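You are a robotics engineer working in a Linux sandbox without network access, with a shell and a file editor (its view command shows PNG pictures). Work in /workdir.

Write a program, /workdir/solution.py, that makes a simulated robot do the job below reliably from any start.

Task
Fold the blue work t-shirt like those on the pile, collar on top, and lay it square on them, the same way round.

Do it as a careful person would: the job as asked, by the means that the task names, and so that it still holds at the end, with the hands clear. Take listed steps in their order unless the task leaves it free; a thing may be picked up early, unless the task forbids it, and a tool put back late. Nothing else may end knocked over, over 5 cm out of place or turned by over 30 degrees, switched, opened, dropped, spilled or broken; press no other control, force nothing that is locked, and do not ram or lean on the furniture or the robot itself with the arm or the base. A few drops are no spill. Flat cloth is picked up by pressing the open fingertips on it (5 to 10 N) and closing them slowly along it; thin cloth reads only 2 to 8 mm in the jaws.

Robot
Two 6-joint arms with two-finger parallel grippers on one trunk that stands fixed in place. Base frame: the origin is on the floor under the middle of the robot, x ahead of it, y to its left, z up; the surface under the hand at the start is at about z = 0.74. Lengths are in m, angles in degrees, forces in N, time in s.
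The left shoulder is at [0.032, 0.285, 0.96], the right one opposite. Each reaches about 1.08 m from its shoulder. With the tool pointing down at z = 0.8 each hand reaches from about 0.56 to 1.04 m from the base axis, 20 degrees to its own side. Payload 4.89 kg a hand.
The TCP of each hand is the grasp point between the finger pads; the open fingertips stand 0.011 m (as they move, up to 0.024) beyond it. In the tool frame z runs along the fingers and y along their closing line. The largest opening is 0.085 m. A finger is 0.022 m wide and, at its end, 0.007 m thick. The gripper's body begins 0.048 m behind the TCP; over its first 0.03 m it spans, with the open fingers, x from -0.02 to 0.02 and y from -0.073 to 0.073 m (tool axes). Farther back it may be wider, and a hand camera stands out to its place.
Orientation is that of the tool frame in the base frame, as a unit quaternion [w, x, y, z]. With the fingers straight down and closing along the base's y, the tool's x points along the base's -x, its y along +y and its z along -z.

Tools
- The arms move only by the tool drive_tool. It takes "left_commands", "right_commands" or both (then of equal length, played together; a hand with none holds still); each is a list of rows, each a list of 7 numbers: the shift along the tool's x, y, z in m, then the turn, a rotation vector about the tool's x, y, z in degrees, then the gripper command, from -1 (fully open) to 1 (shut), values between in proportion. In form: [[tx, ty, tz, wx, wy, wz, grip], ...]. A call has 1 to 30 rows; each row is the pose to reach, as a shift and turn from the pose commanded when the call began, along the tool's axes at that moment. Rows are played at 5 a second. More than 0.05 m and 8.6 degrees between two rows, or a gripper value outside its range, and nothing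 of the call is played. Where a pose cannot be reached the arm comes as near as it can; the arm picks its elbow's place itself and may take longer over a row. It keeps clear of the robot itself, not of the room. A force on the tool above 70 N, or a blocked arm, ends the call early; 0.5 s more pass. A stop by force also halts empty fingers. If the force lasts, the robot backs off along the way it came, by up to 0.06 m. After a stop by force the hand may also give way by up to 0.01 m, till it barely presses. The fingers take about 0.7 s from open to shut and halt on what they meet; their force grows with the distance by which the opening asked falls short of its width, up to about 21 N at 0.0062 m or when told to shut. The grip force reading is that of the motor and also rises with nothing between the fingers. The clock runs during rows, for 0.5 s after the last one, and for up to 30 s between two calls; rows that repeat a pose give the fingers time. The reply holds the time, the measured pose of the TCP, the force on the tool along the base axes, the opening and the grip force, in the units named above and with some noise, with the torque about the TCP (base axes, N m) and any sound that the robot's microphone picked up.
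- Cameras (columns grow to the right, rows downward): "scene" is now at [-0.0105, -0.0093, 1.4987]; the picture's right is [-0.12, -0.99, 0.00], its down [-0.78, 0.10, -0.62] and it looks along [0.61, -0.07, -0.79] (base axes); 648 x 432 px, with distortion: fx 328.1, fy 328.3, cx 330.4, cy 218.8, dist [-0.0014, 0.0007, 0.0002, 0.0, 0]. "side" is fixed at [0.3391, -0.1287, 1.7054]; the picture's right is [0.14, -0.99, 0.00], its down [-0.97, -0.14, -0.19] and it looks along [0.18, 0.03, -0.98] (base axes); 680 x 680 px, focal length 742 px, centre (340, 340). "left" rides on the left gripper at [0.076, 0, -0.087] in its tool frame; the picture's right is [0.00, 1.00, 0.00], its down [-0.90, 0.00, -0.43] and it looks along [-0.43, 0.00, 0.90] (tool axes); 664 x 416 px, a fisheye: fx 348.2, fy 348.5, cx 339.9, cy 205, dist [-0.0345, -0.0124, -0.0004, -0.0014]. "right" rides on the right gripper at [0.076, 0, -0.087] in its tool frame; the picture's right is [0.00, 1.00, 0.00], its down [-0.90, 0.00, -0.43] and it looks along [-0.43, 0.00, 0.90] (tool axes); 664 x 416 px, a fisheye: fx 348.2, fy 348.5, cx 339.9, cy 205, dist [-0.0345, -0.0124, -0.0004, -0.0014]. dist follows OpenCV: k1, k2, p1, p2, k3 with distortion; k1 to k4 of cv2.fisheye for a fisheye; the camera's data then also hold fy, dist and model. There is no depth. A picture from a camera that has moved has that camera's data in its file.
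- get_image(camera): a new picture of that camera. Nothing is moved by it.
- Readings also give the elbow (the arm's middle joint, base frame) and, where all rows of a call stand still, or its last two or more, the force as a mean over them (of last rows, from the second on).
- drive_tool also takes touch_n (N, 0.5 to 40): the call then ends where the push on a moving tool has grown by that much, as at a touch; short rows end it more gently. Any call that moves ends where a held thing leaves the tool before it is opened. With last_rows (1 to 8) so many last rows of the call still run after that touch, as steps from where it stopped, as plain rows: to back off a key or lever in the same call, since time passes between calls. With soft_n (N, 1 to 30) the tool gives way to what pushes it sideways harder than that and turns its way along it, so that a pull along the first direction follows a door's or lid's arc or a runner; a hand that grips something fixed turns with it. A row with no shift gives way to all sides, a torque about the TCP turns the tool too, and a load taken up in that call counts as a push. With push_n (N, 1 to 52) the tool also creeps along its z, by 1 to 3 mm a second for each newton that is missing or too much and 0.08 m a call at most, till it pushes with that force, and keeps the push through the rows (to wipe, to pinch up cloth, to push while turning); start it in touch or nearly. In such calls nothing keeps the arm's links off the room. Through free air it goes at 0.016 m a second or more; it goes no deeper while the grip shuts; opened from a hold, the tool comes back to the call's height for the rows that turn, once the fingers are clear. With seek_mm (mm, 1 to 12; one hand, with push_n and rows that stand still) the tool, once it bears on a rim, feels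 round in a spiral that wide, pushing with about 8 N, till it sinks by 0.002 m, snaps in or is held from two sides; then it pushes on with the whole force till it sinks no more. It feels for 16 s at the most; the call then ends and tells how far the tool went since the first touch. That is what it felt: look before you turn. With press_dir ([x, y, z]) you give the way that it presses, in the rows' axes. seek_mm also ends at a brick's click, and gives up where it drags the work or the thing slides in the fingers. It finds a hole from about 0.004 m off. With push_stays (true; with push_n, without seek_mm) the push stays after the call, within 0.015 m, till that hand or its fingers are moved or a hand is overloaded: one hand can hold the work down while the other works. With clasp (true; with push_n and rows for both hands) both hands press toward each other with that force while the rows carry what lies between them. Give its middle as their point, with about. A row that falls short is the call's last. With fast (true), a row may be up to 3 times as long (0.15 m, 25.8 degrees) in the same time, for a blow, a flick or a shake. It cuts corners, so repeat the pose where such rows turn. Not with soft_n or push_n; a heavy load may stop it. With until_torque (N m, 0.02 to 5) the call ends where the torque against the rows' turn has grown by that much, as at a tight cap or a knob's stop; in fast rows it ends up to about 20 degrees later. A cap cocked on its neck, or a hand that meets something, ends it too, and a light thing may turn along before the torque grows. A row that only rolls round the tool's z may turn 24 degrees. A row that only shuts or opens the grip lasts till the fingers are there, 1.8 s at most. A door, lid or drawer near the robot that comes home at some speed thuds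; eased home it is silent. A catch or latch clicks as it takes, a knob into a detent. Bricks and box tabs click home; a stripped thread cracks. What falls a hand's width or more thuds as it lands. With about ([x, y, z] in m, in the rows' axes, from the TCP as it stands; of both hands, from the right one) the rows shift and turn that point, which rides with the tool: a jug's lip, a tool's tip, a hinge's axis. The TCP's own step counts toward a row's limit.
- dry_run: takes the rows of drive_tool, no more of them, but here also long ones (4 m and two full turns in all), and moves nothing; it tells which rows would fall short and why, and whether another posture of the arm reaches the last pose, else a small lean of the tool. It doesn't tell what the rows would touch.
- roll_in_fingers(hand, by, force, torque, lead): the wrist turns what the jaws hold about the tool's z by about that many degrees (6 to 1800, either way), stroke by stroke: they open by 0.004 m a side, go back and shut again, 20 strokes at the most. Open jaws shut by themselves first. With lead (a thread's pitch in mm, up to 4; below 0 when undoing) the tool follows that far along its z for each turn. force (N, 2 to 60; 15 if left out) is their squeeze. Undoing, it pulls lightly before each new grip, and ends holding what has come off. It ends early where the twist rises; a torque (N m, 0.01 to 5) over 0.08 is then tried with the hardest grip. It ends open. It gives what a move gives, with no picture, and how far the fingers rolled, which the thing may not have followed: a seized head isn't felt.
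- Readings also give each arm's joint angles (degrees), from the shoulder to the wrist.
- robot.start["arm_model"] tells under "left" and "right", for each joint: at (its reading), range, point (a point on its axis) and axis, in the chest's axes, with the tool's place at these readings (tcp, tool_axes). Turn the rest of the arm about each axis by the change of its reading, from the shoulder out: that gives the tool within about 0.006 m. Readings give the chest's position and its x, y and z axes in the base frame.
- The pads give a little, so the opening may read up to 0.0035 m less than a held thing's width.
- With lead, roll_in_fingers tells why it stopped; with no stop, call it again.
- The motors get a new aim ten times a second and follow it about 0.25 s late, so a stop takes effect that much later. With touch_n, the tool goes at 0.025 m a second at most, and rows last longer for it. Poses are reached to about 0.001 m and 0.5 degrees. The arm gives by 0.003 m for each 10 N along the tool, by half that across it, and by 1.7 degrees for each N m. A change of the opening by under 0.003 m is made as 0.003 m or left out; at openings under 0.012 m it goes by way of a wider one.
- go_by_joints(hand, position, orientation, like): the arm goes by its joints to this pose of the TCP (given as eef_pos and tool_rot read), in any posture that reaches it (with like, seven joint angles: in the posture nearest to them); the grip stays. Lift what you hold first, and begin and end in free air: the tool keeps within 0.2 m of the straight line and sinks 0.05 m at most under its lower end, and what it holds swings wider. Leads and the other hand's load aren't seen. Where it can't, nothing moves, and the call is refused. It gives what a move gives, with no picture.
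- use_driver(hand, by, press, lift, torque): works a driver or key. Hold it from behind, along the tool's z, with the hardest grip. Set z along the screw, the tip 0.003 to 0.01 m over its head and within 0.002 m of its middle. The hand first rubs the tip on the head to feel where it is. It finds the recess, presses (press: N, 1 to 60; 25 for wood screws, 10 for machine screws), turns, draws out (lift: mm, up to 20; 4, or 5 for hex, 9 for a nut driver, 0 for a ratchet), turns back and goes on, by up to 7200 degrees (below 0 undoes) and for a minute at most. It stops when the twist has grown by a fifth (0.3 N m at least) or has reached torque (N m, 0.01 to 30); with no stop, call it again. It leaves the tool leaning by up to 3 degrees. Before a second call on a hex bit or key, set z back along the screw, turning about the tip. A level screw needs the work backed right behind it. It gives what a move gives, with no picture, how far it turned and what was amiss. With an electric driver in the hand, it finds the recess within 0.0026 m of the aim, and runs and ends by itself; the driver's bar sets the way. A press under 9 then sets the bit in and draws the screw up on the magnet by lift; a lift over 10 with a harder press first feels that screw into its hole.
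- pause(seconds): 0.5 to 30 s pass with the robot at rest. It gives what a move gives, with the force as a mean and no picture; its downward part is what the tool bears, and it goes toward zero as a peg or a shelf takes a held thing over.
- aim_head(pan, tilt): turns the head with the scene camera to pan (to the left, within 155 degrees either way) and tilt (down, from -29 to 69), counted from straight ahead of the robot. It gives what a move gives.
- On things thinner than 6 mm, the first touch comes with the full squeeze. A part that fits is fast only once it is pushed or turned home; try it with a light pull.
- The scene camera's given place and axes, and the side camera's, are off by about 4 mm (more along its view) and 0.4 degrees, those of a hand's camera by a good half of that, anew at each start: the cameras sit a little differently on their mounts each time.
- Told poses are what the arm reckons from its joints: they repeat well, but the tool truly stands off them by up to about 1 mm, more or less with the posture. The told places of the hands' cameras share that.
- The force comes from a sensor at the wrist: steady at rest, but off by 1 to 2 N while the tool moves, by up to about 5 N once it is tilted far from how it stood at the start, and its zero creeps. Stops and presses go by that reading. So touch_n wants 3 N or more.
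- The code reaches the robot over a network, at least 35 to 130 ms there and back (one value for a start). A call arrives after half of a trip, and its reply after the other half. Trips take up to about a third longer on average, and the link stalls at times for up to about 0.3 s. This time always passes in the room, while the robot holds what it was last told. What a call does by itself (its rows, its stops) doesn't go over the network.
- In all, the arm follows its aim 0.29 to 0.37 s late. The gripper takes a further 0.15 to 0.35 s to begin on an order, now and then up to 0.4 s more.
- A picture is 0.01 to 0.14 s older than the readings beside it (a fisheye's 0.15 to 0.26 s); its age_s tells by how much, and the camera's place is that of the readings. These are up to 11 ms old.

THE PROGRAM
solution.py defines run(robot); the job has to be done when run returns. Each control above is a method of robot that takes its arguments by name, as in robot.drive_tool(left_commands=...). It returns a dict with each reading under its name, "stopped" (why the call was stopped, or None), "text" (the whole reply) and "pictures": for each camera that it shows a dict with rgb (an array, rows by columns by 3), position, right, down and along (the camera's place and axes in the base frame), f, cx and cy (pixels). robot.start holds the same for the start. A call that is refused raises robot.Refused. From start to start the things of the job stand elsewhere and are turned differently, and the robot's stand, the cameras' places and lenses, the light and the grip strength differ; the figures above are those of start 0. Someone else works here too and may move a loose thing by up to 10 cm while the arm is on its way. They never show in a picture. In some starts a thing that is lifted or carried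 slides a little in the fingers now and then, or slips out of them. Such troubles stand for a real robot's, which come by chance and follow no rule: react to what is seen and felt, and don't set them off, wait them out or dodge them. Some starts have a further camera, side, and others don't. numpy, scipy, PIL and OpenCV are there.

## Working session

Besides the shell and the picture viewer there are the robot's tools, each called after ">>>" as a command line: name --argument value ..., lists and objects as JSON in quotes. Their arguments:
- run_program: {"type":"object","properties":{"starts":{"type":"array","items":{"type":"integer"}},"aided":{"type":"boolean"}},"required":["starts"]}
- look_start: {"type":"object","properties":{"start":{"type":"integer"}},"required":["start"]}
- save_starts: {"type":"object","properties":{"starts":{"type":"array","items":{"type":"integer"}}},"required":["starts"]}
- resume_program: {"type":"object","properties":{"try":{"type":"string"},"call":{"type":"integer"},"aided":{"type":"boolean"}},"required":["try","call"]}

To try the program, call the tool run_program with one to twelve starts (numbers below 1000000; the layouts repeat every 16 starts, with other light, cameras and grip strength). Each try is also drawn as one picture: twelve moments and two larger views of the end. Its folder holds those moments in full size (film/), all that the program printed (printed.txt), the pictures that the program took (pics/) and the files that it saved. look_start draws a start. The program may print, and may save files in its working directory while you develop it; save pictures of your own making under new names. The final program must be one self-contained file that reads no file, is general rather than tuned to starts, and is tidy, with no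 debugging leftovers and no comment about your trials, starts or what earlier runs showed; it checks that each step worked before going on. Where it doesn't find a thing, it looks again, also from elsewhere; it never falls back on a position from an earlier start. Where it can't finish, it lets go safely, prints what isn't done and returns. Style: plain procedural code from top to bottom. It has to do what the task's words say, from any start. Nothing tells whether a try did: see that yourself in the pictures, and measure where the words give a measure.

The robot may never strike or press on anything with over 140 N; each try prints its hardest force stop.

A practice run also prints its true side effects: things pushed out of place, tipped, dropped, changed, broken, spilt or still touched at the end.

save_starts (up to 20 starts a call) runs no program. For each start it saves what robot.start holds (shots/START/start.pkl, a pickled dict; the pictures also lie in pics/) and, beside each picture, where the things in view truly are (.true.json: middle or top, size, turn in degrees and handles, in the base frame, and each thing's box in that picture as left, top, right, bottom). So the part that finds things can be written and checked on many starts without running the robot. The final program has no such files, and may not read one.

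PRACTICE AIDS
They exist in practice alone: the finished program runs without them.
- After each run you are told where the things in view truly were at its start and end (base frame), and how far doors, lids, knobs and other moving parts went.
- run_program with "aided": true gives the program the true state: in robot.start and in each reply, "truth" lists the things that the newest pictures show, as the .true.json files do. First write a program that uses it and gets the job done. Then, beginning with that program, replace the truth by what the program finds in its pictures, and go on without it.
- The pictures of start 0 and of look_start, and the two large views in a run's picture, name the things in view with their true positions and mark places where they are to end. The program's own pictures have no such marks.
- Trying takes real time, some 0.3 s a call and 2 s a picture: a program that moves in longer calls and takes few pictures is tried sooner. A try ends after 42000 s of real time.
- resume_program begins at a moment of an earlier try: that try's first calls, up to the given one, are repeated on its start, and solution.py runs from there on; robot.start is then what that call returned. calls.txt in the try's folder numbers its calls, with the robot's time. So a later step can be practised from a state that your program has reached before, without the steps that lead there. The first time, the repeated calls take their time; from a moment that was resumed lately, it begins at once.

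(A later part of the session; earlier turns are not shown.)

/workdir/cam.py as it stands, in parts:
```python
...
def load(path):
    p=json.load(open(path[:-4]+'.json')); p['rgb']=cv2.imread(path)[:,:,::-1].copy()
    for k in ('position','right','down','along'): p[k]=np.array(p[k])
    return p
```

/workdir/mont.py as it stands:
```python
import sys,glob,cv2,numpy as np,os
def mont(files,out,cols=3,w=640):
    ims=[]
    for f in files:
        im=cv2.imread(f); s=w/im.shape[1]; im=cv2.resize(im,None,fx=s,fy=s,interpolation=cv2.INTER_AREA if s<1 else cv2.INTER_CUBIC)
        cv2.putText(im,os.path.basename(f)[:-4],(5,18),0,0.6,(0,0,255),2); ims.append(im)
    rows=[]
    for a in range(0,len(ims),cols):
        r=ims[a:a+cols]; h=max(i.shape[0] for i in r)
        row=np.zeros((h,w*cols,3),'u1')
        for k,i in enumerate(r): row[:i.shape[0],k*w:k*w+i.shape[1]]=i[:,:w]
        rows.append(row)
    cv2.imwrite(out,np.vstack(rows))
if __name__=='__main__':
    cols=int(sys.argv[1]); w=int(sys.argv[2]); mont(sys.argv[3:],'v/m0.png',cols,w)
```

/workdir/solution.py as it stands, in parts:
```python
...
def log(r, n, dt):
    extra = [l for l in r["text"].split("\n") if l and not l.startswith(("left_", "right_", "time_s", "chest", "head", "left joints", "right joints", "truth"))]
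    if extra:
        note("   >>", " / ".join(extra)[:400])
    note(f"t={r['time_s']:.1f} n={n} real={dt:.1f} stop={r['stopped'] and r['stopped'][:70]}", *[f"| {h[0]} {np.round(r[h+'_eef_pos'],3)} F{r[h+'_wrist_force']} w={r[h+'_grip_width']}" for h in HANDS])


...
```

```bash
cd /workdir && cat > dev/core.py <<'E'
import time  #dbg
import numpy as np
import cv2
from scipy import ndimage
from scipy.spatial.transform import Rotation

HANDS = ("left", "right")
OTHER = {"left": "right", "right": "left"}
OUT = {"left": 1.0, "right": -1.0}
UP = np.array([0.0, 0.0, 1.0])
TABLE = 0.74
UPPER, FORE, OFFSET, WRIST, TOOL = 0.425, 0.392, 0.127, 0.1, 0.242
FOOT = {"left": np.array([0.06, 0.42, 0.96]), "right": np.array([0.06, -0.42, 0.96])}
CELL = 0.003
GRID = np.stack(np.meshgrid(np.arange(0.1, 1.6, CELL), np.arange(-1.4, 1.3, CELL), indexing="ij"), -1)
S = {}


class Trouble(Exception):
    pass


def note(*a):  #dbg
    with open("log.txt", "a") as f:  #dbg
        print(*[np.round(x, 3).tolist() if isinstance(x, (np.ndarray, float)) else x for x in a], file=f)  #dbg


def save(name, im):  #dbg
    S["n"] = S.get("n", 0) + 1  #dbg
    cv2.imwrite(f"d{S['n']:03d}_{name}.png", im)  #dbg


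# ---------------------------------------------------------------- geometry

def unit(v):
    v = np.asarray(v, float)
    return v / (np.linalg.norm(v) + 1e-12)


def heading(deg):
    return np.array([np.cos(np.radians(deg)), np.sin(np.radians(deg))])


def bearing(v):
    return float(np.degrees(np.arctan2(v[1], v[0])))


def wrap(deg, period=360.0):
    return (deg + period / 2) % period - period / 2


def leftward(v):
    return np.array([-v[1], v[0]])


def at(xy, z):
    return np.array([xy[0], xy[1], z])


def turned(axis, deg):
    return Rotation.from_rotvec(unit(axis) * np.radians(deg)).as_matrix()


def down(yaw=0.0, tilt=0.0):
    """Tool pointing down, jaws closing across the heading yaw, fingers tilted toward that heading."""
    return turned(UP, yaw) @ turned([0, -1, 0], tilt) @ np.diag([-1.0, 1.0, -1.0])


def posture(hand, p, R):
    """Joint places of an arm for a tool pose; span is the distance from shoulder to wrist."""
    wrist = np.asarray(p) - TOOL * R[:, 2]
    d = wrist - FOOT[hand]
    pan = np.arctan2(d[1], d[0]) + OUT[hand] * np.arcsin(OFFSET / max(np.hypot(d[0], d[1]), OFFSET))
    ahead = np.array([np.cos(pan), np.sin(pan), 0.0])
    across = np.cross(UP, ahead)
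    link = unit(np.cross(R[:, 2], across))
    cuff = wrist - WRIST * link
    r, h = (cuff - FOOT[hand]) @ ahead, cuff[2] - FOOT[hand][2]
    span = np.hypot(r, h)
    rise = np.arctan2(h, r) + np.arccos(np.clip((UPPER ** 2 + span ** 2 - FORE ** 2) / (2 * UPPER * span), -1, 1))
    roll = np.degrees(np.arctan2(-R[:, 0] @ np.cross(link, R[:, 2]), -R[:, 0] @ link))
    return {"span": span, "roll": roll, "wrist": wrist, "cuff": cuff, "inward": -OUT[hand] * across,
            "elbow": FOOT[hand] + UPPER * (np.cos(rise) * ahead + np.sin(rise) * UP)}


def reaches(hand, p, R, most=0.803):
    a = posture(hand, p, R)
    return 0.19 <= a["span"] <= most and abs(a["roll"]) < 170


def leaned(hand, p, R, limit=90):
    """R leaned away from the arm's foot just as far as it takes to reach p; None where p is out of reach."""
    axis = np.cross(at(np.asarray(p) - FOOT[hand], 0), UP)
    for angle in sorted(range(-30, limit + 1, 2), key=abs):
        if reaches(hand, p, turned(axis, angle) @ R):
            return turned(axis, angle) @ R
    return None


def fingertip(width):
    """How far the fingertips stand beyond the TCP at this opening."""
    return np.sqrt(0.0572 ** 2 - (width / 2 - 0.0049) ** 2) - 0.0326


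def limbs(hand, p, R, width):
    """The arm as capsules (end, end, radius), the four of the fingers first."""
    a = posture(hand, p, R)
    side, foot, elbow, cuff = a["inward"], FOOT[hand], a["elbow"], a["cuff"]
    half, z = width / 2, R[:, 2]
    parts = []
    for y in (R[:, 1], -R[:, 1]):
        parts += [(p + y * (half + 0.004) + z * (fingertip(width) - 0.006), p + y * (half + 0.008) - z * 0.02, 0.015),
                  (p + y * (half + 0.015) - z * 0.03, p + y * (half / 2 + 0.03) - z * 0.08, 0.024)]
    return parts + [(p - z * 0.07, p - z * 0.1, 0.035), (p - z * 0.095, p - z * 0.095 + R[:, 0] * 0.08, 0.026),
                    (a["wrist"] - z * 0.02, p - z * 0.09, 0.052), (cuff, a["wrist"], 0.06),
                    (cuff - side * OFFSET, cuff + side * 0.02, 0.058), (elbow, cuff - side * OFFSET, 0.058),
                    (elbow + side * 0.16, elbow, 0.075), (foot + side * 0.138, elbow + side * 0.131, 0.066),
                    (foot, foot + side * 0.17, 0.075), (foot - UP * 0.15, foot, 0.08)]


def beads(parts):
    """Capsules as rows of spheres: x, y, z, radius."""
    return np.array([[*(a + (b - a) * s), r] for a, b, r in parts
                     for s in np.linspace(0, 1, int(np.linalg.norm(b - a) / (0.6 * r)) + 2)])


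def clearance(poses, width=0.045):
    """Smallest gap between the two arms at these tool poses."""
    a, b = (beads(limbs(h, *poses[h][:2], width)) for h in HANDS)
    return float((np.linalg.norm(a[:, None, :3] - b[None, :, :3], axis=-1) - a[:, None, 3] - b[None, :, 3]).min())


# ---------------------------------------------------------------- motion

def pose(hand):
    w, x, y, z = S["now"][hand + "_tool_rot"]
    return np.array(S["now"][hand + "_eef_pos"], float), Rotation.from_quat([x, y, z, w]).as_matrix()


def opening(hand):
    return S["now"][hand + "_grip_width"]


def holds(hand):
    return S["jaw"][hand] == 0 and opening(hand) > 0.0012


def take(reply):
    if "left_eef_pos" in reply:
        S["now"] = reply
    return reply


def play(paths, **options):
    """Play rows of (position, rotation, opening) for one or both hands; returns why it stopped, if it did."""
    count = len(next(iter(paths.values())))
    for first in range(0, count, 30):
        commands = {}
        for hand, path in paths.items():
            p0, R0 = pose(hand)
            commands[hand + "_commands"] = [
                [float(v) for v in (*R0.T @ (p - p0), *Rotation.from_matrix(R0.T @ R).as_rotvec(degrees=True),
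                                    np.clip(1 - 2 * w / 0.085, -1, 1))] for p, R, w in path[first:first + 30]]
            S["jaw"][hand] = path[first:first + 30][-1][2]
        t0 = time.time()  #dbg
        r = take(S["robot"].drive_tool(**commands, **options))
        extra = [l for l in r["text"].split("\n") if l and not l.startswith(("left_", "right_", "time_s", "chest", "head", "left joints", "right joints", "truth"))]  #dbg
        if extra: note("   >>", " / ".join(extra)[:300])  #dbg
        note(f"t={r['time_s']:.1f} n={min(30, count - first)} real={time.time() - t0:.0f}", *[f"| {h[0]} {np.round(r[h+'_eef_pos'],3)} F{r[h+'_wrist_force']} w={r[h+'_grip_width']}" for h in HANDS])  #dbg
        if r["stopped"]:
            return r["stopped"]
        if any(np.linalg.norm(pose(h)[0] - paths[h][first:first + 30][-1][0]) > 0.015 for h in paths):
            return "fell short"
    return None


def rows(ways, step=0.045):
    """Rows from the present poses through waypoints (position, rotation[, opening]), the hands in step."""
    last = {h: pose(h) for h in ways}
    width = dict(S["jaw"])
    paths = {h: [] for h in ways}
    for k in range(len(next(iter(ways.values())))):
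        legs, count = {}, 1
        for h, way in ways.items():
            (p0, R0), (p, R) = last[h], way[k][:2]
            width[h] = way[k][2] if len(way[k]) > 2 else width[h]
            spin = Rotation.from_matrix(R0.T @ R).as_rotvec()
            count = max(count, int(np.ceil(max(np.linalg.norm(p - p0) / step, np.degrees(np.linalg.norm(spin)) / 7.8))))
            legs[h], last[h] = (p0, R0, p, spin), (p, R)
        for h, (p0, R0, p, spin) in legs.items():
            paths[h] += [(p0 + (p - p0) * s, R0 @ Rotation.from_rotvec(spin * s).as_matrix(), width[h])
                         for s in np.arange(1, count + 1) / count]
    return paths


def move(ways, step=0.045, **options):
    return play(rows(ways, step), **options)


def spot(hand, p, yaw=0.0):
    """A pose at p with the tool as upright as the arm's reach allows, drawn in where p is too far."""
    p = np.asarray(p, float)
    for _ in range(60):
        R = leaned(hand, p, down(yaw), limit=int(np.interp(p[2], [TABLE + 0.02, TABLE + 0.15], [48, 90])))
        if R is not None:
            return p, R
        p = p + 0.01 * unit(FOOT[hand] + [0.45, 0, 0] - p)
    raise Trouble("a place is out of reach")


def set_jaws(hands, width):
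    return play({h: [(*pose(h), width)] for h in hands})


# ---------------------------------------------------------------- pictures

def project(pic, points):
    d = (points - np.asarray(pic["position"])).astype(np.float32)
    x, y, z = (d @ np.asarray(pic[k], np.float32) for k in ("right", "down", "along"))
    k = pic.get("dist")
    if pic.get("model") == "fisheye":
        r = np.hypot(x, y) + 1e-9
        t = np.arctan2(r, z)
        s = t * np.polyval([k[3], k[2], k[1], k[0], 1], t * t) / r
        u, v, ok = x * s, y * s, t < 0.98
    else:
        u, v = x / np.maximum(z, 0.02), y / np.maximum(z, 0.02)
        r2 = u * u + v * v
        ok = (z > 0.02) & (r2 < 4)
        if k is not None:
            s = np.polyval([k[4], k[1], k[0], 1], r2)
            u, v = u * s + 2 * k[2] * u * v + k[3] * (r2 + 2 * u * u), v * s + k[2] * (r2 + 2 * v * v) + 2 * k[3] * u * v
    u, v = u * pic["f"] + pic["cx"], v * pic.get("fy", pic["f"]) + pic["cy"]
    height, width = pic["rgb"].shape[:2]
    return u, v, ok & (u >= 1) & (v >= 1) & (u <= width - 2) & (v <= height - 2)


def rays(pic, u, v):
    x, y = (u - pic["cx"]) / pic["f"], (v - pic["cy"]) / pic.get("fy", pic["f"])
    z = np.ones_like(x)
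    if pic.get("model") == "fisheye":
        k, t = pic["dist"], np.linspace(0, 1.4, 200)
        r = np.hypot(x, y) + 1e-9
        t = np.interp(r, t * np.polyval([k[3], k[2], k[1], k[0], 1], t * t), t)
        x, y, z = x / r * np.sin(t), y / r * np.sin(t), np.cos(t)
    d = np.stack([x, y, z], -1) @ np.array([pic["right"], pic["down"], pic["along"]])
    return d / np.linalg.norm(d, axis=-1, keepdims=True)


def behind_arms(pic, camera):
    """The pixels that show the robot's own arms."""
    height, width = pic["rgb"].shape[:2]
    d = rays(pic, *np.meshgrid(np.arange(1.5, width, 4), np.arange(1.5, height, 4))).astype(np.float32)
    hit = np.zeros(d.shape[:2], bool)
    for hand in HANDS:
        parts = limbs(hand, *pose(hand), opening(hand))
        for bead in beads(parts[:5] if hand == camera else parts):
            c = (bead[:3] - pic["position"]).astype(np.float32)
            hit |= d @ c > np.sqrt(max(c @ c - bead[3] ** 2, 0))
    return cv2.resize(hit.astype(np.uint8), (width, height), interpolation=cv2.INTER_NEAREST) > 0


def picture(camera, reply=None):
    """A picture with its blue cloth, the yellow and white of the print on it, and the arms marked."""
    reply = reply or take(S["robot"].get_image(camera=camera))
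    for t in reply.get("truth", []):  #dbg
        if t["name"].startswith("blue"): S["truth"] = t; note("   truth", camera, t.get("own_corners"), t.get("neck"), t.get("lies_open"), t.get("top_z"))  #dbg
    pic = dict(reply["pictures"][camera])
    tone = np.log(cv2.GaussianBlur(pic["rgb"].astype(np.float32), (0, 0), 0.9) + 4)
    blue, green = tone[..., 2] - tone[..., 1], tone[..., 1] - tone[..., 0]
    cloth = ((blue - 0.6 * green > 0.08) & (blue > 0.11)).astype(np.uint8)
    pic["arms"] = behind_arms(pic, camera).astype(np.uint8)
    pic["cloth"] = cv2.morphologyEx(cloth, cv2.MORPH_OPEN, np.ones((3, 3), np.uint8))
    pic["tone"] = np.stack([tone[..., 1], green, blue], -1)
    return pic


def head_picture(point):
    d = np.asarray(point, float) - S["eye"]
    tilt = np.clip(np.degrees(np.arctan2(-d[2], np.hypot(d[0], d[1]))), -25, 68)
    if np.hypot(bearing(d) - S["gaze"][0], tilt - S["gaze"][1]) > 4:
        S["gaze"] = (bearing(d), float(tilt))
        take(S["robot"].aim_head(pan=S["gaze"][0], tilt=S["gaze"][1]))
    return picture("scene")


def level(xy, z):
    return np.concatenate([xy, np.full(xy.shape[:-1] + (1,), z)], -1)


def lookup(pic, points):
    """For a sheet of points in the room: where the picture shows cloth, where it shows anything, and the tones."""
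    u, v, ok = project(pic, points)
    u, v = u.astype(np.float32), v.astype(np.float32)
    seen = ok & (cv2.remap(pic["arms"] * 255, u, v, cv2.INTER_LINEAR) == 0)
    cloth = seen & (cv2.remap(pic["cloth"] * 255, u, v, cv2.INTER_LINEAR) > 127)
    return cloth, seen, cv2.remap(pic["tone"], u, v, cv2.INTER_LINEAR)


def blobs(mask, least):
    """The filled patches of a mask with at least so many cells, largest first."""
    labels, count = ndimage.label(ndimage.binary_fill_holes(mask))
    sizes = np.bincount(labels.ravel(), minlength=count + 1)
    return [labels == k for k in np.argsort(-sizes) if k and sizes[k] >= least]


def grown(mask, cells):
    return cv2.dilate(mask.astype(np.uint8), cv2.getStructuringElement(cv2.MORPH_ELLIPSE, (2 * cells + 1,) * 2)) > 0


def cell_of(xy):
    return tuple(np.clip(np.round((np.asarray(xy)[:2] - GRID[0, 0]) / CELL).astype(int), 0, np.array(GRID.shape[:2]) - 1))


def begin(robot):
    S.clear()
    S.update(robot=robot, now=robot.start, gaze=(999.0, 999.0), bench={}, pile=None)
    S["jaw"] = {h: opening(h) if opening(h) > 0.015 else 0.0 for h in HANDS}
    S["eye"] = np.array([-0.03, 0.0, 1.48])


def topview(name, pic, marks=(), lines=(), z=TABLE + 0.004):  #dbg
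    u, v, ok = project(pic, level(GRID, z))  #dbg
    u[~ok] = -9  #dbg
    im = cv2.remap(pic["rgb"][..., ::-1].copy(), u.astype("f4"), v.astype("f4"), cv2.INTER_LINEAR)  #dbg
    for m in marks: cv2.circle(im, tuple(int(x) for x in cell_of(m)[::-1]), 3, (0, 0, 255), 1)  #dbg
    for l in lines: cv2.polylines(im, [np.array([cell_of(m)[::-1] for m in l], np.int32)], True, (0, 255, 255), 1)  #dbg
    save(name, im[:400, 130:830][::-1, ::-1])  #dbg

E
cat > dev/survey.py <<'E'

# ---------------------------------------------------------------- the bench and what is on it

def bench_edges(pic, seed):
    """Note the first straight colour edges in each direction from a point on the bench."""
    cloth, seen, tone = lookup(pic, level(GRID, TABLE))
    tone = cv2.GaussianBlur(tone * np.float32([1, 4, 2]), (0, 0), 1)
    tone[grown(cloth | ~seen, 7)] = np.nan
    i, j = cell_of(seed)
    for name, axis, way in (("front", 0, -1), ("back", 0, 1), ("right", 1, -1), ("left", 1, 1)):
        band = tone[:, max(j - 100, 0):j + 100] if axis == 0 else tone[max(i - 50, 0):i + 130].transpose(1, 0, 2)
        jumps = np.linalg.norm(band[6:] - band[:-6], axis=-1)
        strong = np.nan_to_num(jumps) > 0.22
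        valid = np.isfinite(jumps).sum(1)
        edge = (valid > 30) & (strong.sum(1) > 0.6 * valid)
        order = np.arange((i, j)[axis], len(jumps)) if way > 0 else np.arange((i, j)[axis] - 6, -1, -1)
        blind = np.cumsum(valid[order] <= 30) * CELL
        found = order[edge[order] & (blind < 0.03)]
        if len(found):
            value = GRID[0, 0, axis] + (found[0] + 3 + 2 * way) * CELL
            S["bench"][name] = (min if way > 0 else max)(value, S["bench"].get(name, value))


def box_of(points):
    """Middle, long axis, length and width of the smallest rectangle round some points."""
    middle, size, angle = cv2.minAreaRect(np.asarray(points, np.float32))
    return np.array(middle, float), heading(angle + (90 if size[0] < size[1] else 0)), max(size), min(size)


def corners_of(middle, axis, length, width):
    return np.array([middle + axis * a * length / 2 + leftward(axis) * b * width / 2 for a, b in ((1, 1), (1, -1), (-1, -1), (-1, 1))])


def park(hand):
    """A pose beside the work from which the arm hides little of the bench."""
    y = 0.62 if hand == "left" else -0.4
    return (*spot(hand, [0.42, y, 1.05]), 0.045)


def survey():
    """Find the bench's edges, the pile and the loose shirt; returns the place of the shirt."""
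    pics = [picture(c, S["robot"].start) for c in ("scene", "left", "right") if c in S["robot"].start["pictures"]]
    scenes = pics[:1]
    ways = {"left": [park("left")], "right": [(*spot("right", [0.5, -0.3, 1.2]), 0.045)]}
    for attempt in range(6):
        move(ways)
        scenes += [head_picture([0.7, y, TABLE]) for y in (0.4, -0.35)]
        pics += scenes[-2:] + [picture("right")]
        views = [lookup(pic, level(GRID, TABLE + 0.02)) for pic in pics]
        seen = np.any([v[1] for v in views], 0)
        cloth = seen & np.all([v[0] | ~v[1] for v in views], 0)
        found = blobs(cloth, 0.004 / CELL ** 2)
        whole = [b for b in found if (grown(b, 3) & ~seen).sum() < 60 and b.sum() * CELL ** 2 > 0.02]
        fill = [b.sum() * CELL ** 2 / np.prod(box_of(GRID[b])[2:]) for b in whole]
        note("survey", [(np.round(GRID[b].mean(0), 3).tolist(), round(b.sum() * CELL ** 2, 3)) for b in found], np.array(fill))  #dbg
        if len(whole) >= 2 and max(fill) > 0.85:
            S["pile"] = box_of(GRID[whole.pop(int(np.argmax(fill)))])
            heap = GRID[whole[0]].mean(0)
            for pic in scenes:
                bench_edges(pic, heap)
            note("pile", *S["pile"], "bench", {k: round(float(v), 3) for k, v in S["bench"].items()})  #dbg
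            if {"front", "back", "left"} <= set(S["bench"]):
                return heap
        unseen = [grown(b, 3) & ~seen for b in found]
        unseen = [GRID[u].mean(0) for u in unseen if u.sum() >= 60]
        goal = unseen[0] if unseen else np.array([0.55, (-0.6, 0.0)[attempt % 2]])
        ways = {"right": [spot("right", at(goal + [0.05, 0], 1.15))], "left": [spot("left", [0.55, (0.3, 0.7)[attempt % 2], 1.1])]}
        if attempt == 2:
            pics = []
    raise Trouble("the shirt, the pile and the bench were not all found")

E
cat > dev/e7.py <<'E'

def pile_side():
    return corners_of(*S["pile"])[:, 1].max()


def near_limit():
    return max(S["bench"]["front"] + 0.03, 0.35)


def work_y(span):
    """Where along the bench something so wide lies clear of the pile and best in reach of both hands."""
    return float(max(min(0.0, S["bench"]["left"] - 0.05 - span / 2), pile_side() + 0.05 + span / 2))


def on_bench(xy):
    b = S["bench"]
    middle, axis, length, width = S["pile"]
    pile = (np.abs((xy - middle) @ axis) < length / 2 + 0.08) & (np.abs((xy - middle) @ leftward(axis)) < width / 2 + 0.04)
    return (xy[..., 0] > b["front"] - 0.1) & (xy[..., 0] < b["back"]) & (xy[..., 1] < b["left"] + 0.05) & ~pile


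def see_shirt(near):
    """The shirt's outline on the bench as the head sees it."""
    for y in (near[1], near[1] + 0.4, near[1] - 0.4):
        pic = head_picture([near[0], y, TABLE])
        cloth, seen, tone = lookup(pic, level(GRID, TABLE + 0.004))
        found = blobs(cloth & on_bench(GRID), 0.004 / CELL ** 2)
        if found:
            return found[0], seen & on_bench(GRID), pic
    raise Trouble("the shirt is not in sight")


def farthest(points, way, depth=0.012):
    along = points @ way
    return points[along > along.max() - depth].mean(0)


def grasp_pose(hand, xy, yaw, leeway=90):
    """Heading and tilt nearest to the wish with which the hand can put both fingertips on the bench at xy."""
    pan = bearing(xy - FOOT[hand][:2])
    options = [(abs(turn) + 2 * abs(tilt), pan + wrap(yaw + turn - pan, 180), tilt)
               for turn in range(-leeway, leeway + 1, 10) for tilt in range(-45, 46, 5)]
    for _, y, tilt in sorted(options):
        R = down(y, tilt)
        if all(reaches(hand, at(xy, TABLE + up) - R[:, 2] * 0.02, R) for up in (0, 0.12)):
            return R
    return None


def touching(xy, R, width, up):
    """The TCP's place when the lowest point of the fingertips is so far above the bench at xy."""
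    return at(xy, TABLE + up + 0.011 * abs(R[2, 0])) - R[:, 2] * fingertip(width)


def hover(goals, width=0.045, up=0.12):
    ways = {}
    for h, (xy, R) in goals.items():
        p0, R0 = pose(h)
        p = touching(xy, R, width, up)
        ways[h] = [(at(p0, max(p0[2], p[2])), R0, width), (p, R, width)]
    return move(ways)


def pinch(goals, width=0.045):
    """Press the open fingertips on the cloth and close them along the bench."""
    move({h: [(touching(xy, R, width, up), R, width) for up in (0.03, 0.008, 0.002, -0.001)] for h, (xy, R) in goals.items()})
    if play({h: [(touching(xy, R, w, up), R, w) for w, up in ((0.6 * width, -0.001), (0.0, 0.0))] for h, (xy, R) in goals.items()}):
        set_jaws(goals, 0.0)
    return all(holds(h) for h in goals)


def patch(xy, half=0.08, cell=0.0015):
    steps = np.arange(-half, half, cell)
    return np.asarray(xy) + np.stack(np.meshgrid(steps, steps, indexing="ij"), -1)


def pinch_tip(hand, tip, way):
    """Take the tip of cloth that points along way, after a close look at it."""
    R = grasp_pose(hand, tip, bearing(way))
    if R is None or hover({hand: (tip, R)}):
        return False
    pic = picture(hand)
    area = patch(tip)
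    cloth, seen, _ = lookup(pic, level(area, TABLE + 0.004))
    found = blobs(cloth & (np.linalg.norm(area - tip, axis=-1) < 0.06), 150)
    if not found:
        return False
    points = area[found[0]]
    end = farthest(points, way, 0.004)
    if np.linalg.norm(end - tip) > 0.05:
        return False
    inward = unit(points[np.linalg.norm(points - end, axis=1) < 0.035].mean(0) - end)
    note("tip", tip, "->", end, inward)  #dbg
    R = grasp_pose(hand, end + 0.018 * inward, bearing(inward))
    return R is not None and pinch({hand: (end + 0.018 * inward, R)})


def hanging_depth(hands):
    """How far the shirt hangs below the hands, and at which y its lowest point is."""
    top = np.mean([pose(h)[0] for h in hands], 0)
    pic = head_picture(top - UP * 0.3)
    ys = [pose(h)[0][1] for h in hands]
    y, depth = np.meshgrid(np.arange(min(ys) - 0.13, max(ys) + 0.13, 0.004), np.arange(0.0, top[2] - TABLE + 0.05, 0.004))
    found = blobs(lookup(pic, np.stack([0 * y + top[0], y, top[2] - depth], -1))[0], 300)
    if not found:
        return None
    return float(depth[found[0]].max())


def hang_and_take_tip(hand):
    free = OTHER[hand]
    x, y = max(near_limit() + 0.08, 0.55), work_y(0.75)
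    p = pose(hand)[0]
    move({hand: [spot(hand, at(p, max(p[2], 1.0))), spot(hand, [x, y, 1.3]), spot(hand, [x, y, 1.58])],
          free: [spot(free, at(pose(free)[0], 1.05)), park(free), park(free)]})
    depth = hanging_depth([hand])
    note("hang", depth)  #dbg
    if depth is None or not holds(hand):
        return None
    side = OUT[hand]
    move({hand: [spot(hand, [x, y - 0.05 * side, TABLE + depth + 0.03]), spot(hand, [x, y + 0.3 * side, TABLE + depth - 0.24])]})
    for _ in range(3):
        shirt, seen, pic = see_shirt([x, y])
        points = GRID[shirt]
        points = points[np.abs(points[:, 0] - x) < 0.2]
        tip = farthest(points, np.array([0, -side]))
        if pinch_tip(free, tip, np.array([0, -side])):
            return depth
        move({free: [(pose(free)[0] + UP * 0.1, pose(free)[1], 0.045), park(free)]})
    return None


def lift_and_stretch(span, height=1.45):
    """Raise both hands in front of the head and draw them apart till the cloth between them is just taut."""
    x, y = max(near_limit(), 0.55), work_y(0.78)
    ends = {h: spot(h, [x, y + OUT[h] * 0.42, height]) for h in HANDS}
    starts = {h: pose(h)[0] for h in HANDS}
    goals = {h: np.array([x, y + OUT[h] * span / 2, height]) for h in HANDS}
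    middle = {h: spot(h, at((starts[h] + goals[h]) / 2, max(1.1, max(p[2] for p in starts.values())))) for h in HANDS}
    lean = {h: max((ends[h][1], spot(h, goals[h])[1]), key=lambda R: R[2, 2]) for h in HANDS}
    move({h: [middle[h], (goals[h], lean[h])] for h in HANDS})
    if not all(holds(h) for h in HANDS):
        return False
    why = move({h: [(ends[h][0], lean[h])] for h in HANDS}, step=0.02, touch_n=3.0)
    move({h: [(pose(h)[0] - [0, OUT[h] * 0.012, 0], lean[h])] for h in HANDS})
    return all(holds(h) for h in HANDS)


def lay_out(depth):
    """Lower the shirt while drawing it away from the robot, so that its lowest part lies flat at the front."""
    span = pose("left")[0][1] - pose("right")[0][1]
    y = {h: work_y(span + 0.04) + OUT[h] * span / 2 for h in HANDS}
    x0 = near_limit()
    x1 = min(x0 + depth + 0.03, S["bench"]["back"] - 0.1)
    while any(leaned(h, [x1, y[h], TABLE + 0.05], down(), 40) is None for h in HANDS):
        x1 -= 0.01
    z0, z1 = TABLE + depth + 0.03, TABLE + max(0.045, depth - (x1 - x0) + 0.04)
    move({h: [spot(h, [x0 + (x1 - x0) * s, y[h], z0 + (z1 - z0) * s]) for s in np.linspace(0, 1, 4)] for h in HANDS})
    return np.array([(x0 + x1) / 2, (y["left"] + y["right"]) / 2])


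def let_go(hands):
    move({h: [spot(h, at(pose(h)[0], TABLE + 0.045))] for h in hands})
    set_jaws(hands, 0.045)


def run(robot):
    begin(robot)
    heap = survey()
    shirt, seen, pic = see_shirt(heap)
    way = np.array([-1.0, 0.0])
    tip = farthest(GRID[shirt], way)
    newer = "right" if tip[1] < 0.1 else "left"
    if not pinch_tip(newer, tip, way):
        return
    depth = hang_and_take_tip(newer)
    if depth is None:
        return
    newer = OTHER[newer]
    span = min(depth - 0.08, np.linalg.norm(pose("left")[0] - pose("right")[0]) + 0.1)
    for k in range(3):
        if not lift_and_stretch(span):
            return
        depth = hanging_depth(HANDS)
        note("depth", depth)
        middle = lay_out(depth)
        shirt, seen, pic = see_shirt(middle)
        if "side" in robot.start["pictures"]: robot.get_image(camera="side")
        tip = farthest(GRID[shirt], way)
        topview("laid", pic, [tip])
        if k == 2:
            break
        older = OTHER[newer]
        if pose(newer)[0][2] > TABLE + 0.1:
            move({h: [spot(h, at(pose(h)[0], TABLE + 0.05))] for h in HANDS})
        set_jaws([older], 0.045)
        if not pinch_tip(older, tip, way):
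            return
        newer = older
        span = np.linalg.norm(pose("left")[0] - pose("right")[0]) - 0.03
    set_jaws(HANDS, 0.045)
    move({h: [spot(h, pose(h)[0] + UP * 0.15), park(h)] for h in HANDS})
    shirt, seen, pic = see_shirt(middle)
    topview("end", pic)
E
cat dev/core.py dev/survey.py dev/e7.py > solution.py
cat > t4.py <<'E'
import pickle
exec(open('solution.py').read())
class R: pass
for k in range(16):
    r=R(); r.start=pickle.load(open(f'shots/{k}/start.pkl','rb'))
    begin(r)
    t=time.time()
    pic=picture('scene',r.start)
    c=lookup(pic,level(GRID,TABLE+0.02))
    b=blobs(c[0],0.004/CELL**2)
    heap=max([GRID[x].mean(0) for x in b],key=lambda p:p[1])
    bench_edges(pic,heap)
    print(k,heap.round(2),{a:round(float(v),3) for a,v in S['bench'].items()},np.round(posture('left',*pose('left'))['elbow']-r.start['left_elbow'],3),round(posture('left',*pose('left'))['roll']),round(time.time()-t,2))
t=time.time(); print(grasp_pose('right',np.array([0.45,0.5]),0),time.time()-t)
t=time.time(); print(spot('right',[0.55,0.4,1.58]),time.time()-t)
E
python3 t4.py
```

```text
0 [ 0.55 -0.07] {'front': 0.262, 'back': 1.051, 'right': -0.971, 'left': 0.736} [0.003 0.005 0.   ] 13 0.13
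1 [0.54 0.13] {'front': 0.202, 'back': 0.991, 'right': -0.782, 'left': 0.928} [-0.002  0.01   0.001] -29 0.09
2 [0.56 0.12] {'front': 0.253, 'back': 1.039, 'left': 0.841} [ 0.002  0.007 -0.   ] -3 0.08
3 [0.83 0.21] {'front': 0.553, 'back': 1.348, 'left': 0.943} [ 0.001  0.007 -0.   ] -7 0.09
4 [0.71 0.17] {'front': 0.493, 'back': 1.273, 'left': 0.892} [ 0.     0.006 -0.   ] -9 0.09
5 [0.5  0.08] {'front': 0.208, 'back': 0.994, 'left': 0.781} [ 0.003  0.007 -0.   ] 9 0.08
6 [0.57 0.18] {'front': 0.256, 'back': 1.042} [-0.002  0.008 -0.   ] -26 0.08
7 [ 0.58 -0.42] {'front': 0.31, 'back': 1.102, 'left': 0.397} [ 0.005  0.004 -0.   ] 38 0.08
8 [0.54 0.08] {'front': 0.205, 'back': 0.991, 'right': -0.899, 'left': 0.799} [0.002 0.007 0.   ] 3 0.09
9 [ 0.58 -0.06] {'front': 0.355, 'back': 1.159, 'left': 0.739} [ 0.003  0.006 -0.   ] 10 0.1
10 [0.64 0.15] {'front': 0.295, 'back': 1.087, 'left': 0.94} [0.    0.008 0.001] -12 0.08
11 [0.61 0.01] {'front': 0.31, 'back': 1.108, 'left': 0.829} [ 0.001  0.006 -0.001] -4 0.08
12 [0.71 0.07] {'front': 0.4, 'back': 1.192, 'left': 0.79} [ 0.001  0.007 -0.   ] 1 0.08
13 [0.55 0.01] {'front': 0.247, 'back': 1.042, 'right': -0.914, 'left': 0.799} [ 0.004  0.007 -0.   ] 11 0.08
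14 [ 0.72 -0.14] {'front': 0.403, 'back': 1.201, 'left': 0.685} [ 0.002  0.006 -0.   ] 7 0.08
15 [0.53 0.13] {'front': 0.25, 'back': 1.042} [ 0.     0.006 -0.   ] -7 0.08
[[-0.71984631 -0.34202014  0.60402277]
 [-0.26200263  0.93969262  0.21984631]
 [-0.64278761  0.         -0.76604444]] 0.019669294357299805
(array([0.54688954, 0.33623551, 1.53178782]), array([[-0.71718018, -0.43927497,  0.5410084 ],
       [ 0.43927497,  0.31771931,  0.84029277],
       [-0.5410084 ,  0.84029277, -0.0348995 ]])) 0.043119192123413086
```

>>> run_program --starts '[0,1,3,4,7,8,10,14]' --aided true

```text
start 0: the program ran to its end; ended at 116 s after 62 calls; force stops 0; side effects: none; picture: runs/008_start0/film.png
truly, at the start (base frame, m): blue work t-shirt middle [0.54, -0.075, 0.781], its own corners (two of the hem, then the upper outer ends) [[0.399, -0.052, 0.742], [0.538, -0.056, 0.741], [0.467, -0.164, 0.743], [0.46, -0.007, 0.741]], the middle of its top edge [0.68, -0.062, 0.749], 13% lying open; folded blue work t-shirt middle [0.542, -0.512, 0.769], turned -89.0 degrees; folded blue work t-shirt middle [0.559, -0.508, 0.749], turned -92.0 degrees
truly, at the end (base frame, m): blue work t-shirt middle [0.669, 0.033, 0.748], its own corners (two of the hem, then the upper outer ends) [[0.986, 0.168, 0.757], [0.947, -0.159, 0.756], [0.55, -0.158, 0.741], [0.457, 0.248, 0.755]], the middle of its top edge [0.356, -0.005, 0.742], 70% lying open; folded blue work t-shirt middle [0.542, -0.512, 0.769], turned -89.0 degrees; folded blue work t-shirt middle [0.559, -0.508, 0.749], turned -92.0 degrees

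start 1: the program ran to its end; ended at 118 s after 63 calls; force stops 0; side effects: none; picture: runs/008_start1/film.png
truly, at the start (base frame, m): blue work t-shirt middle [0.53, 0.131, 0.781], its own corners (two of the hem, then the upper outer ends) [[0.387, 0.139, 0.742], [0.525, 0.149, 0.741], [0.466, 0.035, 0.743], [0.443, 0.19, 0.741]], the middle of its top edge [0.667, 0.158, 0.749], 13% lying open; folded blue work t-shirt middle [0.465, -0.241, 0.769], turned -71.0 degrees; folded blue work t-shirt middle [0.476, -0.235, 0.749], turned -74.0 degrees
truly, at the end (base frame, m): blue work t-shirt middle [0.674, 0.379, 0.748], its own corners (two of the hem, then the upper outer ends) [[0.76, 0.026, 0.746], [0.466, 0.211, 0.742], [0.714, 0.58, 0.758], [0.423, 0.352, 0.745]], the middle of its top edge [0.656, 0.647, 0.742], 54% lying open; folded blue work t-shirt middle [0.465, -0.241, 0.769], turned -71.0 degrees; folded blue work t-shirt middle [0.476, -0.235, 0.749], turned -74.0 degrees

start 3: the program ran to its end; ended at 122 s after 63 calls; force stops 0; side effects: none; picture: runs/008_start3/film.png
truly, at the start (base frame, m): blue work t-shirt middle [0.806, 0.199, 0.781], its own corners (two of the hem, then the upper outer ends) [[0.672, 0.247, 0.742], [0.807, 0.218, 0.741], [0.718, 0.125, 0.743], [0.74, 0.28, 0.741]], the middle of its top edge [0.946, 0.186, 0.749], 13% lying open
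truly, at the end (base frame, m): blue work t-shirt middle [0.918, 0.23, 0.748], its own corners (two of the hem, then the upper outer ends) [[1.024, -0.176, 0.748], [0.749, 0.039, 0.742], [0.972, 0.406, 0.741], [0.67, 0.187, 0.746]], the middle of its top edge [0.892, 0.495, 0.742], 57% lying open

start 4: the program ran to its end; ended at 117 s after 63 calls; force stops 0; side effects: none; picture: runs/008_start4/film.png
truly, at the start (base frame, m): blue work t-shirt middle [0.699, 0.151, 0.781], its own corners (two of the hem, then the upper outer ends) [[0.567, 0.204, 0.742], [0.701, 0.17, 0.741], [0.608, 0.08, 0.743], [0.635, 0.235, 0.741]], the middle of its top edge [0.839, 0.133, 0.749], 13% lying open
truly, at the end (base frame, m): blue work t-shirt middle [0.88, 0.204, 0.746], its own corners (two of the hem, then the upper outer ends) [[0.741, 0.286, 0.746], [0.984, 0.597, 0.751], [0.607, 0.355, 0.759], [1.002, -0.166, 0.773]], the middle of its top edge [0.718, -0.001, 0.742], 61% lying open

start 7: the program ran to its end; ended at 132 s after 68 calls; force stops 0; side effects: none; picture: runs/008_start7/film.png
truly, at the start (base frame, m): blue work t-shirt middle [0.563, -0.425, 0.781], its own corners (two of the hem, then the upper outer ends) [[0.421, -0.411, 0.742], [0.559, -0.407, 0.741], [0.495, -0.518, 0.743], [0.478, -0.362, 0.741]], the middle of its top edge [0.701, -0.404, 0.749], 13% lying open; folded blue work t-shirt middle [0.562, -0.878, 0.769], turned -107.0 degrees; folded blue work t-shirt middle [0.576, -0.87, 0.749], turned -110.0 degrees
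truly, at the end (base frame, m): blue work t-shirt middle [0.683, -0.03, 0.746], its own corners (two of the hem, then the upper outer ends) [[0.528, -0.106, 0.746], [0.804, -0.433, 0.752], [0.421, -0.182, 0.749], [0.811, 0.323, 0.759]], the middle of its top edge [0.527, 0.169, 0.742], 61% lying open

start 8: the program ran to its end; ended at 110 s after 62 calls; force stops 0; side effects: none; picture: runs/008_start8/film.png
truly, at the start (base frame, m): blue work t-shirt middle [0.531, 0.072, 0.781], its own corners (two of the hem, then the upper outer ends) [[0.391, 0.048, 0.742], [0.523, 0.089, 0.741], [0.491, -0.036, 0.743], [0.433, 0.11, 0.741]], the middle of its top edge [0.66, 0.129, 0.749], 13% lying open
truly, at the end (base frame, m): blue work t-shirt middle [0.665, 0.18, 0.748], its own corners (two of the hem, then the upper outer ends) [[0.501, 0.112, 0.746], [0.787, -0.222, 0.755], [0.437, 0.058, 0.741], [0.736, 0.41, 0.745]], the middle of its top edge [0.522, 0.385, 0.742], 55% lying open; folded blue work t-shirt middle [0.42, -0.468, 0.769], turned -83.0 degrees; folded blue work t-shirt middle [0.434, -0.455, 0.749], turned -86.0 degrees

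start 10: the program ran to its end; ended at 89 s after 47 calls; force stops 0; side effects: work tee is still touched; picture: runs/008_start10/film.png
truly, at the start (base frame, m): blue work t-shirt middle [0.629, 0.141, 0.781], its own corners (two of the hem, then the upper outer ends) [[0.488, 0.122, 0.742], [0.622, 0.158, 0.741], [0.585, 0.035, 0.743], [0.533, 0.182, 0.741]], the middle of its top edge [0.759, 0.194, 0.749], 13% lying open; folded blue work t-shirt middle [0.64, -0.262, 0.769], turned -100.0 degrees; folded blue work t-shirt middle [0.655, -0.261, 0.749], turned -103.0 degrees
truly, at the end (base frame, m): blue work t-shirt middle [0.719, 0.143, 0.752], its own corners (two of the hem, then the upper outer ends) [[0.474, 0.161, 0.757], [0.777, 0.125, 0.772], [0.939, -0.016, 0.761], [0.489, 0.226, 0.741]], the middle of its top edge [0.65, -0.058, 0.742], 48% lying open

start 14: the program ran to its end; ended at 111 s after 62 calls; force stops 0; side effects: none; picture: runs/008_start14/film.png
truly, at the start (base frame, m): blue work t-shirt middle [0.704, -0.127, 0.781], its own corners (two of the hem, then the upper outer ends) [[0.561, -0.127, 0.742], [0.698, -0.11, 0.741], [0.645, -0.227, 0.743], [0.614, -0.073, 0.741]], the middle of its top edge [0.84, -0.094, 0.749], 13% lying open; folded blue work t-shirt middle [0.727, -0.581, 0.769], turned -73.0 degrees; folded blue work t-shirt middle [0.739, -0.572, 0.749], turned -76.0 degrees
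truly, at the end (base frame, m): blue work t-shirt middle [0.81, 0.045, 0.746], its own corners (two of the hem, then the upper outer ends) [[1.083, 0.181, 0.764], [1.066, -0.18, 0.774], [0.642, -0.2, 0.741], [0.625, 0.133, 0.747]], the middle of its top edge [0.502, 0.075, 0.742], 73% lying open
```

```bash
cd /workdir && ls runs/008_start0 && python3 mont.py 4 500 $(for s in 0 1 3 4; do ls runs/008_start$s/d*.png; done) && cp v/m0.png v/m1.png && python3 mont.py 4 500 $(for s in 7 8 14 10; do ls runs/008_start$s/d*.png; done) && cut -c1-230 runs/008_start0/log.txt
```

```text
calls.txt
d001_laid.png
d002_laid.png
d003_laid.png
d004_end.png
film
film.png
log.txt
pics
printed.txt
solution.py
   truth scene [[0.399, -0.052, 0.742], [0.538, -0.056, 0.741], [0.467, -0.164, 0.743], [0.46, -0.007, 0.741]] [0.68, -0.062, 0.749] 0.13 0.881
   truth left [[0.399, -0.052, 0.742], [0.538, -0.056, 0.741], [0.467, -0.164, 0.743], [0.46, -0.007, 0.741]] [0.68, -0.062, 0.749] 0.13 0.881
   truth right [[0.399, -0.052, 0.742], [0.538, -0.056, 0.741], [0.467, -0.164, 0.743], [0.46, -0.007, 0.741]] [0.68, -0.062, 0.749] 0.13 0.881
t=3.1 n=11 real=2 | l [0.42 0.62 1.05] F[0.2, -0.1, 0.1] w=0.0453 | r [ 0.5 -0.3  1.2] F[0.3, 0.2, -0.4] w=0.0453
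   truth scene [[0.399, -0.052, 0.742], [0.538, -0.056, 0.741], [0.467, -0.164, 0.743], [0.46, -0.007, 0.741]] [0.68, -0.062, 0.749] 0.13 0.881
   truth scene [[0.399, -0.052, 0.742], [0.538, -0.056, 0.741], [0.467, -0.164, 0.743], [0.46, -0.007, 0.741]] [0.68, -0.062, 0.749] 0.13 0.881
   truth right [[0.399, -0.052, 0.742], [0.538, -0.056, 0.741], [0.467, -0.164, 0.743], [0.46, -0.007, 0.741]] [0.68, -0.062, 0.749] 0.13 0.881
survey [([0.539, -0.517], np.float64(0.092)), ([0.534, -0.067], np.float64(0.033))] [0.937, 0.701]
pile [0.545, -0.516] [-1.0, 0.0] 0.339 0.291 bench {'front': 0.262, 'back': 1.051, 'left': 0.736, 'right': -0.98}
   truth scene [[0.399, -0.052, 0.742], [0.538, -0.056, 0.741], [0.467, -0.164, 0.743], [0.46, -0.007, 0.741]] [0.68, -0.062, 0.749] 0.13 0.881
t=11.6 n=10 real=1 | l [0.421 0.62  1.05 ] F[0.5, -0.5, 0.1] w=0.0453 | r [ 0.42  -0.065  0.882] F[0.4, -0.4, 0.3] w=0.0453
   truth right [[0.399, -0.052, 0.742], [0.538, -0.056, 0.741], [0.467, -0.164, 0.743], [0.46, -0.007, 0.741]] [0.68, -0.062, 0.749] 0.13 0.881
tip [0.42, -0.065] -> [0.398, -0.06] [0.971, -0.237]
t=13.7 n=6 real=13 | l [0.421 0.62  1.05 ] F[0.4, -0.1, 0.0] w=0.0453 | r [ 0.416 -0.063  0.765] F[-0.9, 1.1, 10.2] w=0.0468
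t=15.0 n=2 real=21 | l [0.42 0.62 1.05] F[0.3, 0.0, 0.3] w=0.0453 | r [ 0.417 -0.062  0.768] F[1.1, 3.7, 18.1] w=0.006
t=20.0 n=21 real=127 | l [0.421 0.62  1.05 ] F[0.6, 0.1, 0.0] w=0.0453 | r [0.56  0.062 1.569] F[-0.9, 2.5, -0.9] w=0.0045
   truth scene [[0.553, 0.074, 1.549], [0.582, 0.077, 1.16], [0.69, 0.052, 0.831], [0.613, 0.141, 1.059]] [0.634, 0.131, 0.916] 0.07 1.582
hang 0.672
t=25.2 n=13 real=76 | l [0.42 0.62 1.05] F[0.5, -0.2, 0.3] w=0.0453 | r [ 0.552 -0.246  1.171] F[0.2, 0.3, -0.9] w=0.0045
   truth scene [[0.533, -0.246, 1.156], [0.55, -0.097, 0.769], [0.693, 0.067, 0.741], [0.616, 0.026, 0.8]] [0.631, 0.133, 0.757] 0.15 1.169
t=30.7 n=14 real=100 | l [0.618 0.13  0.882] F[0.4, 0.5, 0.3] w=0.0453 | r [ 0.551 -0.246  1.172] F[-0.2, 0.5, -0.7] w=0.0045
   truth left [[0.533, -0.246, 1.156], [0.55, -0.097, 0.769], [0.693, 0.067, 0.741], [0.616, 0.026, 0.8]] [0.631, 0.133, 0.757] 0.15 1.169
tip [0.62, 0.131] -> [0.609, 0.142] [-0.088, -0.996]
t=33.9 n=6 real=91 | l [0.608 0.124 0.765] F[1.6, -0.5, 7.6] w=0.0384 | r [ 0.551 -0.246  1.172] F[0.0, 0.2, -0.8] w=0.0045
t=36.2 n=2 real=74 | l [0.608 0.124 0.766] F[-1.3, -0.5, 14.7] w=0.006 | r [ 0.551 -0.246  1.172] F[0.1, 0.1, -0.7] w=0.0045
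t=41.0 n=20 real=148 | l [0.548 0.359 1.446] F[0.6, -0.4, -0.3] w=0.0045 | r [ 0.55  -0.226  1.451] F[-0.1, 0.7, -0.9] w=0.0045
   >> stopped in row 4 (right hand): the force on the tool changed by as much as was asked; the commanded pose now lies on the row's line, as far along as the tool got
t=44.1 n=7 real=93 | l [0.55  0.41  1.448] F[0.6, -2.4, -0.7] w=0.0045 | r [ 0.55  -0.274  1.45 ] F[0.0, 2.5, -0.5] w=0.0045
t=45.1 n=1 real=25 | l [0.549 0.398 1.447] F[0.6, -1.1, -0.2] w=0.0045 | r [ 0.549 -0.262  1.45 ] F[0.0, 1.1, -0.8] w=0.0045
   truth scene [[0.533, -0.261, 1.431], [0.537, -0.136, 1.05], [0.562, 0.387, 1.115], [0.573, 0.181, 1.183]] [0.531, 0.399, 1.431] 0.13 1.458
depth 0.388
t=52.1 n=23 real=141 | l [0.764 0.357 0.784] F[-0.2, -0.5, 0.4] w=0.0045 | r [ 0.765 -0.299  0.784] F[-0.3, 0.9, 0.0] w=0.0045
   truth scene [[0.747, -0.299, 0.769], [0.417, -0.185, 0.756], [0.488, 0.352, 0.752], [0.541, 0.142, 0.749]] [0.744, 0.358, 0.77] 0.63 0.793
t=56.1 n=1 real=64 | l [0.765 0.357 0.784] F[-0.4, -0.4, 0.4] w=0.0045 | r [ 0.766 -0.3    0.784] F[0.0, -0.1, 0.0] w=0.0447
t=59.5 n=11 real=79 | l [0.765 0.357 0.784] F[-0.1, -0.4, 0.5] w=0.0045 | r [ 0.436 -0.17   0.882] F[0.1, 0.0, 0.2] w=0.0447
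   truth right [[0.746, -0.302, 0.753], [0.419, -0.185, 0.756], [0.488, 0.352, 0.752], [0.542, 0.143, 0.749]] [0.745, 0.358, 0.77] 0.63 0.793
tip [0.436, -0.17] -> [0.415, -0.183] [0.933, 0.359]
t=61.6 n=6 real=47 | l [0.765 0.357 0.784] F[0.0, -0.7, 0.5] w=0.0045 | r [ 0.432 -0.176  0.763] F[-1.6, -0.2, 8.4] w=0.0456
t=63.5 n=2 real=48 | l [0.765 0.357 0.784] F[0.1, -0.3, 0.6] w=0.0045 | r [ 0.433 -0.176  0.766] F[-1.0, 1.0, 13.8] w=0.0039
t=67.8 n=17 real=88 | l [0.55  0.372 1.45 ] F[0.6, -0.7, -0.5] w=0.0045 | r [ 0.553 -0.23   1.445] F[0.5, 0.7, -0.6] w=0.0036
   >> stopped in row 4 (right hand): the force on the tool changed by as much as was asked; the commanded pose now lies on the row's line, as far along as the tool got
t=70.8 n=7 real=61 | l [0.551 0.417 1.45 ] F[0.7, -2.1, -0.5] w=0.0045 | r [ 0.551 -0.277  1.446] F[0.8, 2.5, -0.9] w=0.0036
t=71.8 n=1 real=20 | l [0.551 0.404 1.45 ] F[0.6, -0.6, 0.0] w=0.0045 | r [ 0.551 -0.264  1.447] F[0.4, 1.4, -0.3] w=0.0036
   truth scene [[0.605, -0.119, 1.018], [0.546, -0.263, 1.434], [0.541, 0.218, 1.18], [0.536, 0.089, 1.358]] [0.532, 0.406, 1.433] 0.15 1.46
depth 0.392
t=78.7 n=23 real=93 | l [0.77  0.367 0.785] F[0.5, -0.5, 0.1] w=0.0045 | r [ 0.775 -0.299  0.786] F[-0.1, 0.9, 0.0] w=0.0036
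   truth scene [[0.467, -0.174, 0.744], [0.769, -0.299, 0.774], [0.549, 0.177, 0.747], [0.729, 0.054, 0.773]] [0.75, 0.368, 0.771] 0.48 0.795
t=82.8 n=1 real=50 | l [0.77  0.367 0.785] F[0.2, 0.1, 0.1] w=0.0453 | r [ 0.775 -0.299  0.786] F[-0.5, 0.2, 0.2] w=0.0036
t=87.0 n=17 real=81 | l [ 0.433 -0.155  0.881] F[0.3, 0.4, 0.3] w=0.0456 | r [ 0.775 -0.299  0.786] F[0.0, 0.6, 0.3] w=0.0036
   truth left [[0.467, -0.174, 0.744], [0.769, -0.299, 0.774], [0.55, 0.174, 0.746], [0.735, 0.051, 0.772]] [0.798, 0.39, 0.751] 0.49 0.78
tip [0.433, -0.155] -> [0.409, -0.173] [0.946, 0.324]
t=89.1 n=6 real=36 | l [ 0.426 -0.168  0.764] F[0.3, 1.5, 7.7] w=0.0459 | r [ 0.775 -0.299  0.786] F[-0.3, 0.2, 0.3] w=0.0036
t=91.2 n=2 real=48 | l [ 0.427 -0.168  0.766] F[0.9, 0.1, 9.2] w=0.0039 | r [ 0.775 -0.299  0.786] F[-0.4, 0.3, 0.1] w=0.0036
t=95.9 n=19 real=111 | l [0.553 0.24  1.446] F[0.3, 0.2, -1.0] w=0.0036 | r [ 0.55  -0.103  1.45 ] F[0.1, 0.8, -0.4] w=0.0036
   >> stopped in row 2 (left hand): the force on the tool changed by as much as was asked; the commanded pose now lies on the row's line, as far along as the tool got
t=98.0 n=13 real=40 | l [0.552 0.265 1.447] F[0.5, -2.2, -1.2] w=0.0036 | r [ 0.551 -0.128  1.45 ] F[0.3, 2.9, -0.4] w=0.0036
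t=99.0 n=1 real=17 | l [0.553 0.254 1.446] F[0.5, 0.3, -1.3] w=0.0036 | r [ 0.551 -0.117  1.45 ] F[0.4, 0.8, -0.8] w=0.0036
   truth scene [[0.578, 0.236, 1.429], [0.547, -0.115, 1.438], [0.616, -0.105, 0.884], [0.541, 0.297, 0.863]] [0.559, 0.068, 0.758] 0.1 1.445
depth 0.668
t=106.6 n=26 real=113 | l [0.949 0.183 0.846] F[0.1, -0.6, -0.1] w=0.0036 | r [ 0.952 -0.182  0.848] F[0.3, 0.7, -0.4] w=0.0036
   truth scene [[0.973, 0.167, 0.828], [0.946, -0.182, 0.836], [0.55, -0.158, 0.741], [0.457, 0.248, 0.755]] [0.356, -0.004, 0.742] 0.67 0.841
t=110.3 n=1 real=33 | l [0.949 0.183 0.846] F[0.6, 0.6, -0.1] w=0.0447 | r [ 0.952 -0.182  0.847] F[0.2, 0.0, -0.4] w=0.0456
t=115.3 n=20 real=4 | l [0.42  0.619 1.051] F[0.6, 0.2, 0.1] w=0.0447 | r [ 0.42  -0.399  1.049] F[0.1, 0.1, -0.2] w=0.0456
   truth scene [[0.986, 0.168, 0.757], [0.947, -0.159, 0.756], [0.55, -0.158, 0.741], [0.457, 0.248, 0.755]] [0.356, -0.005, 0.742] 0.7 0.788
```

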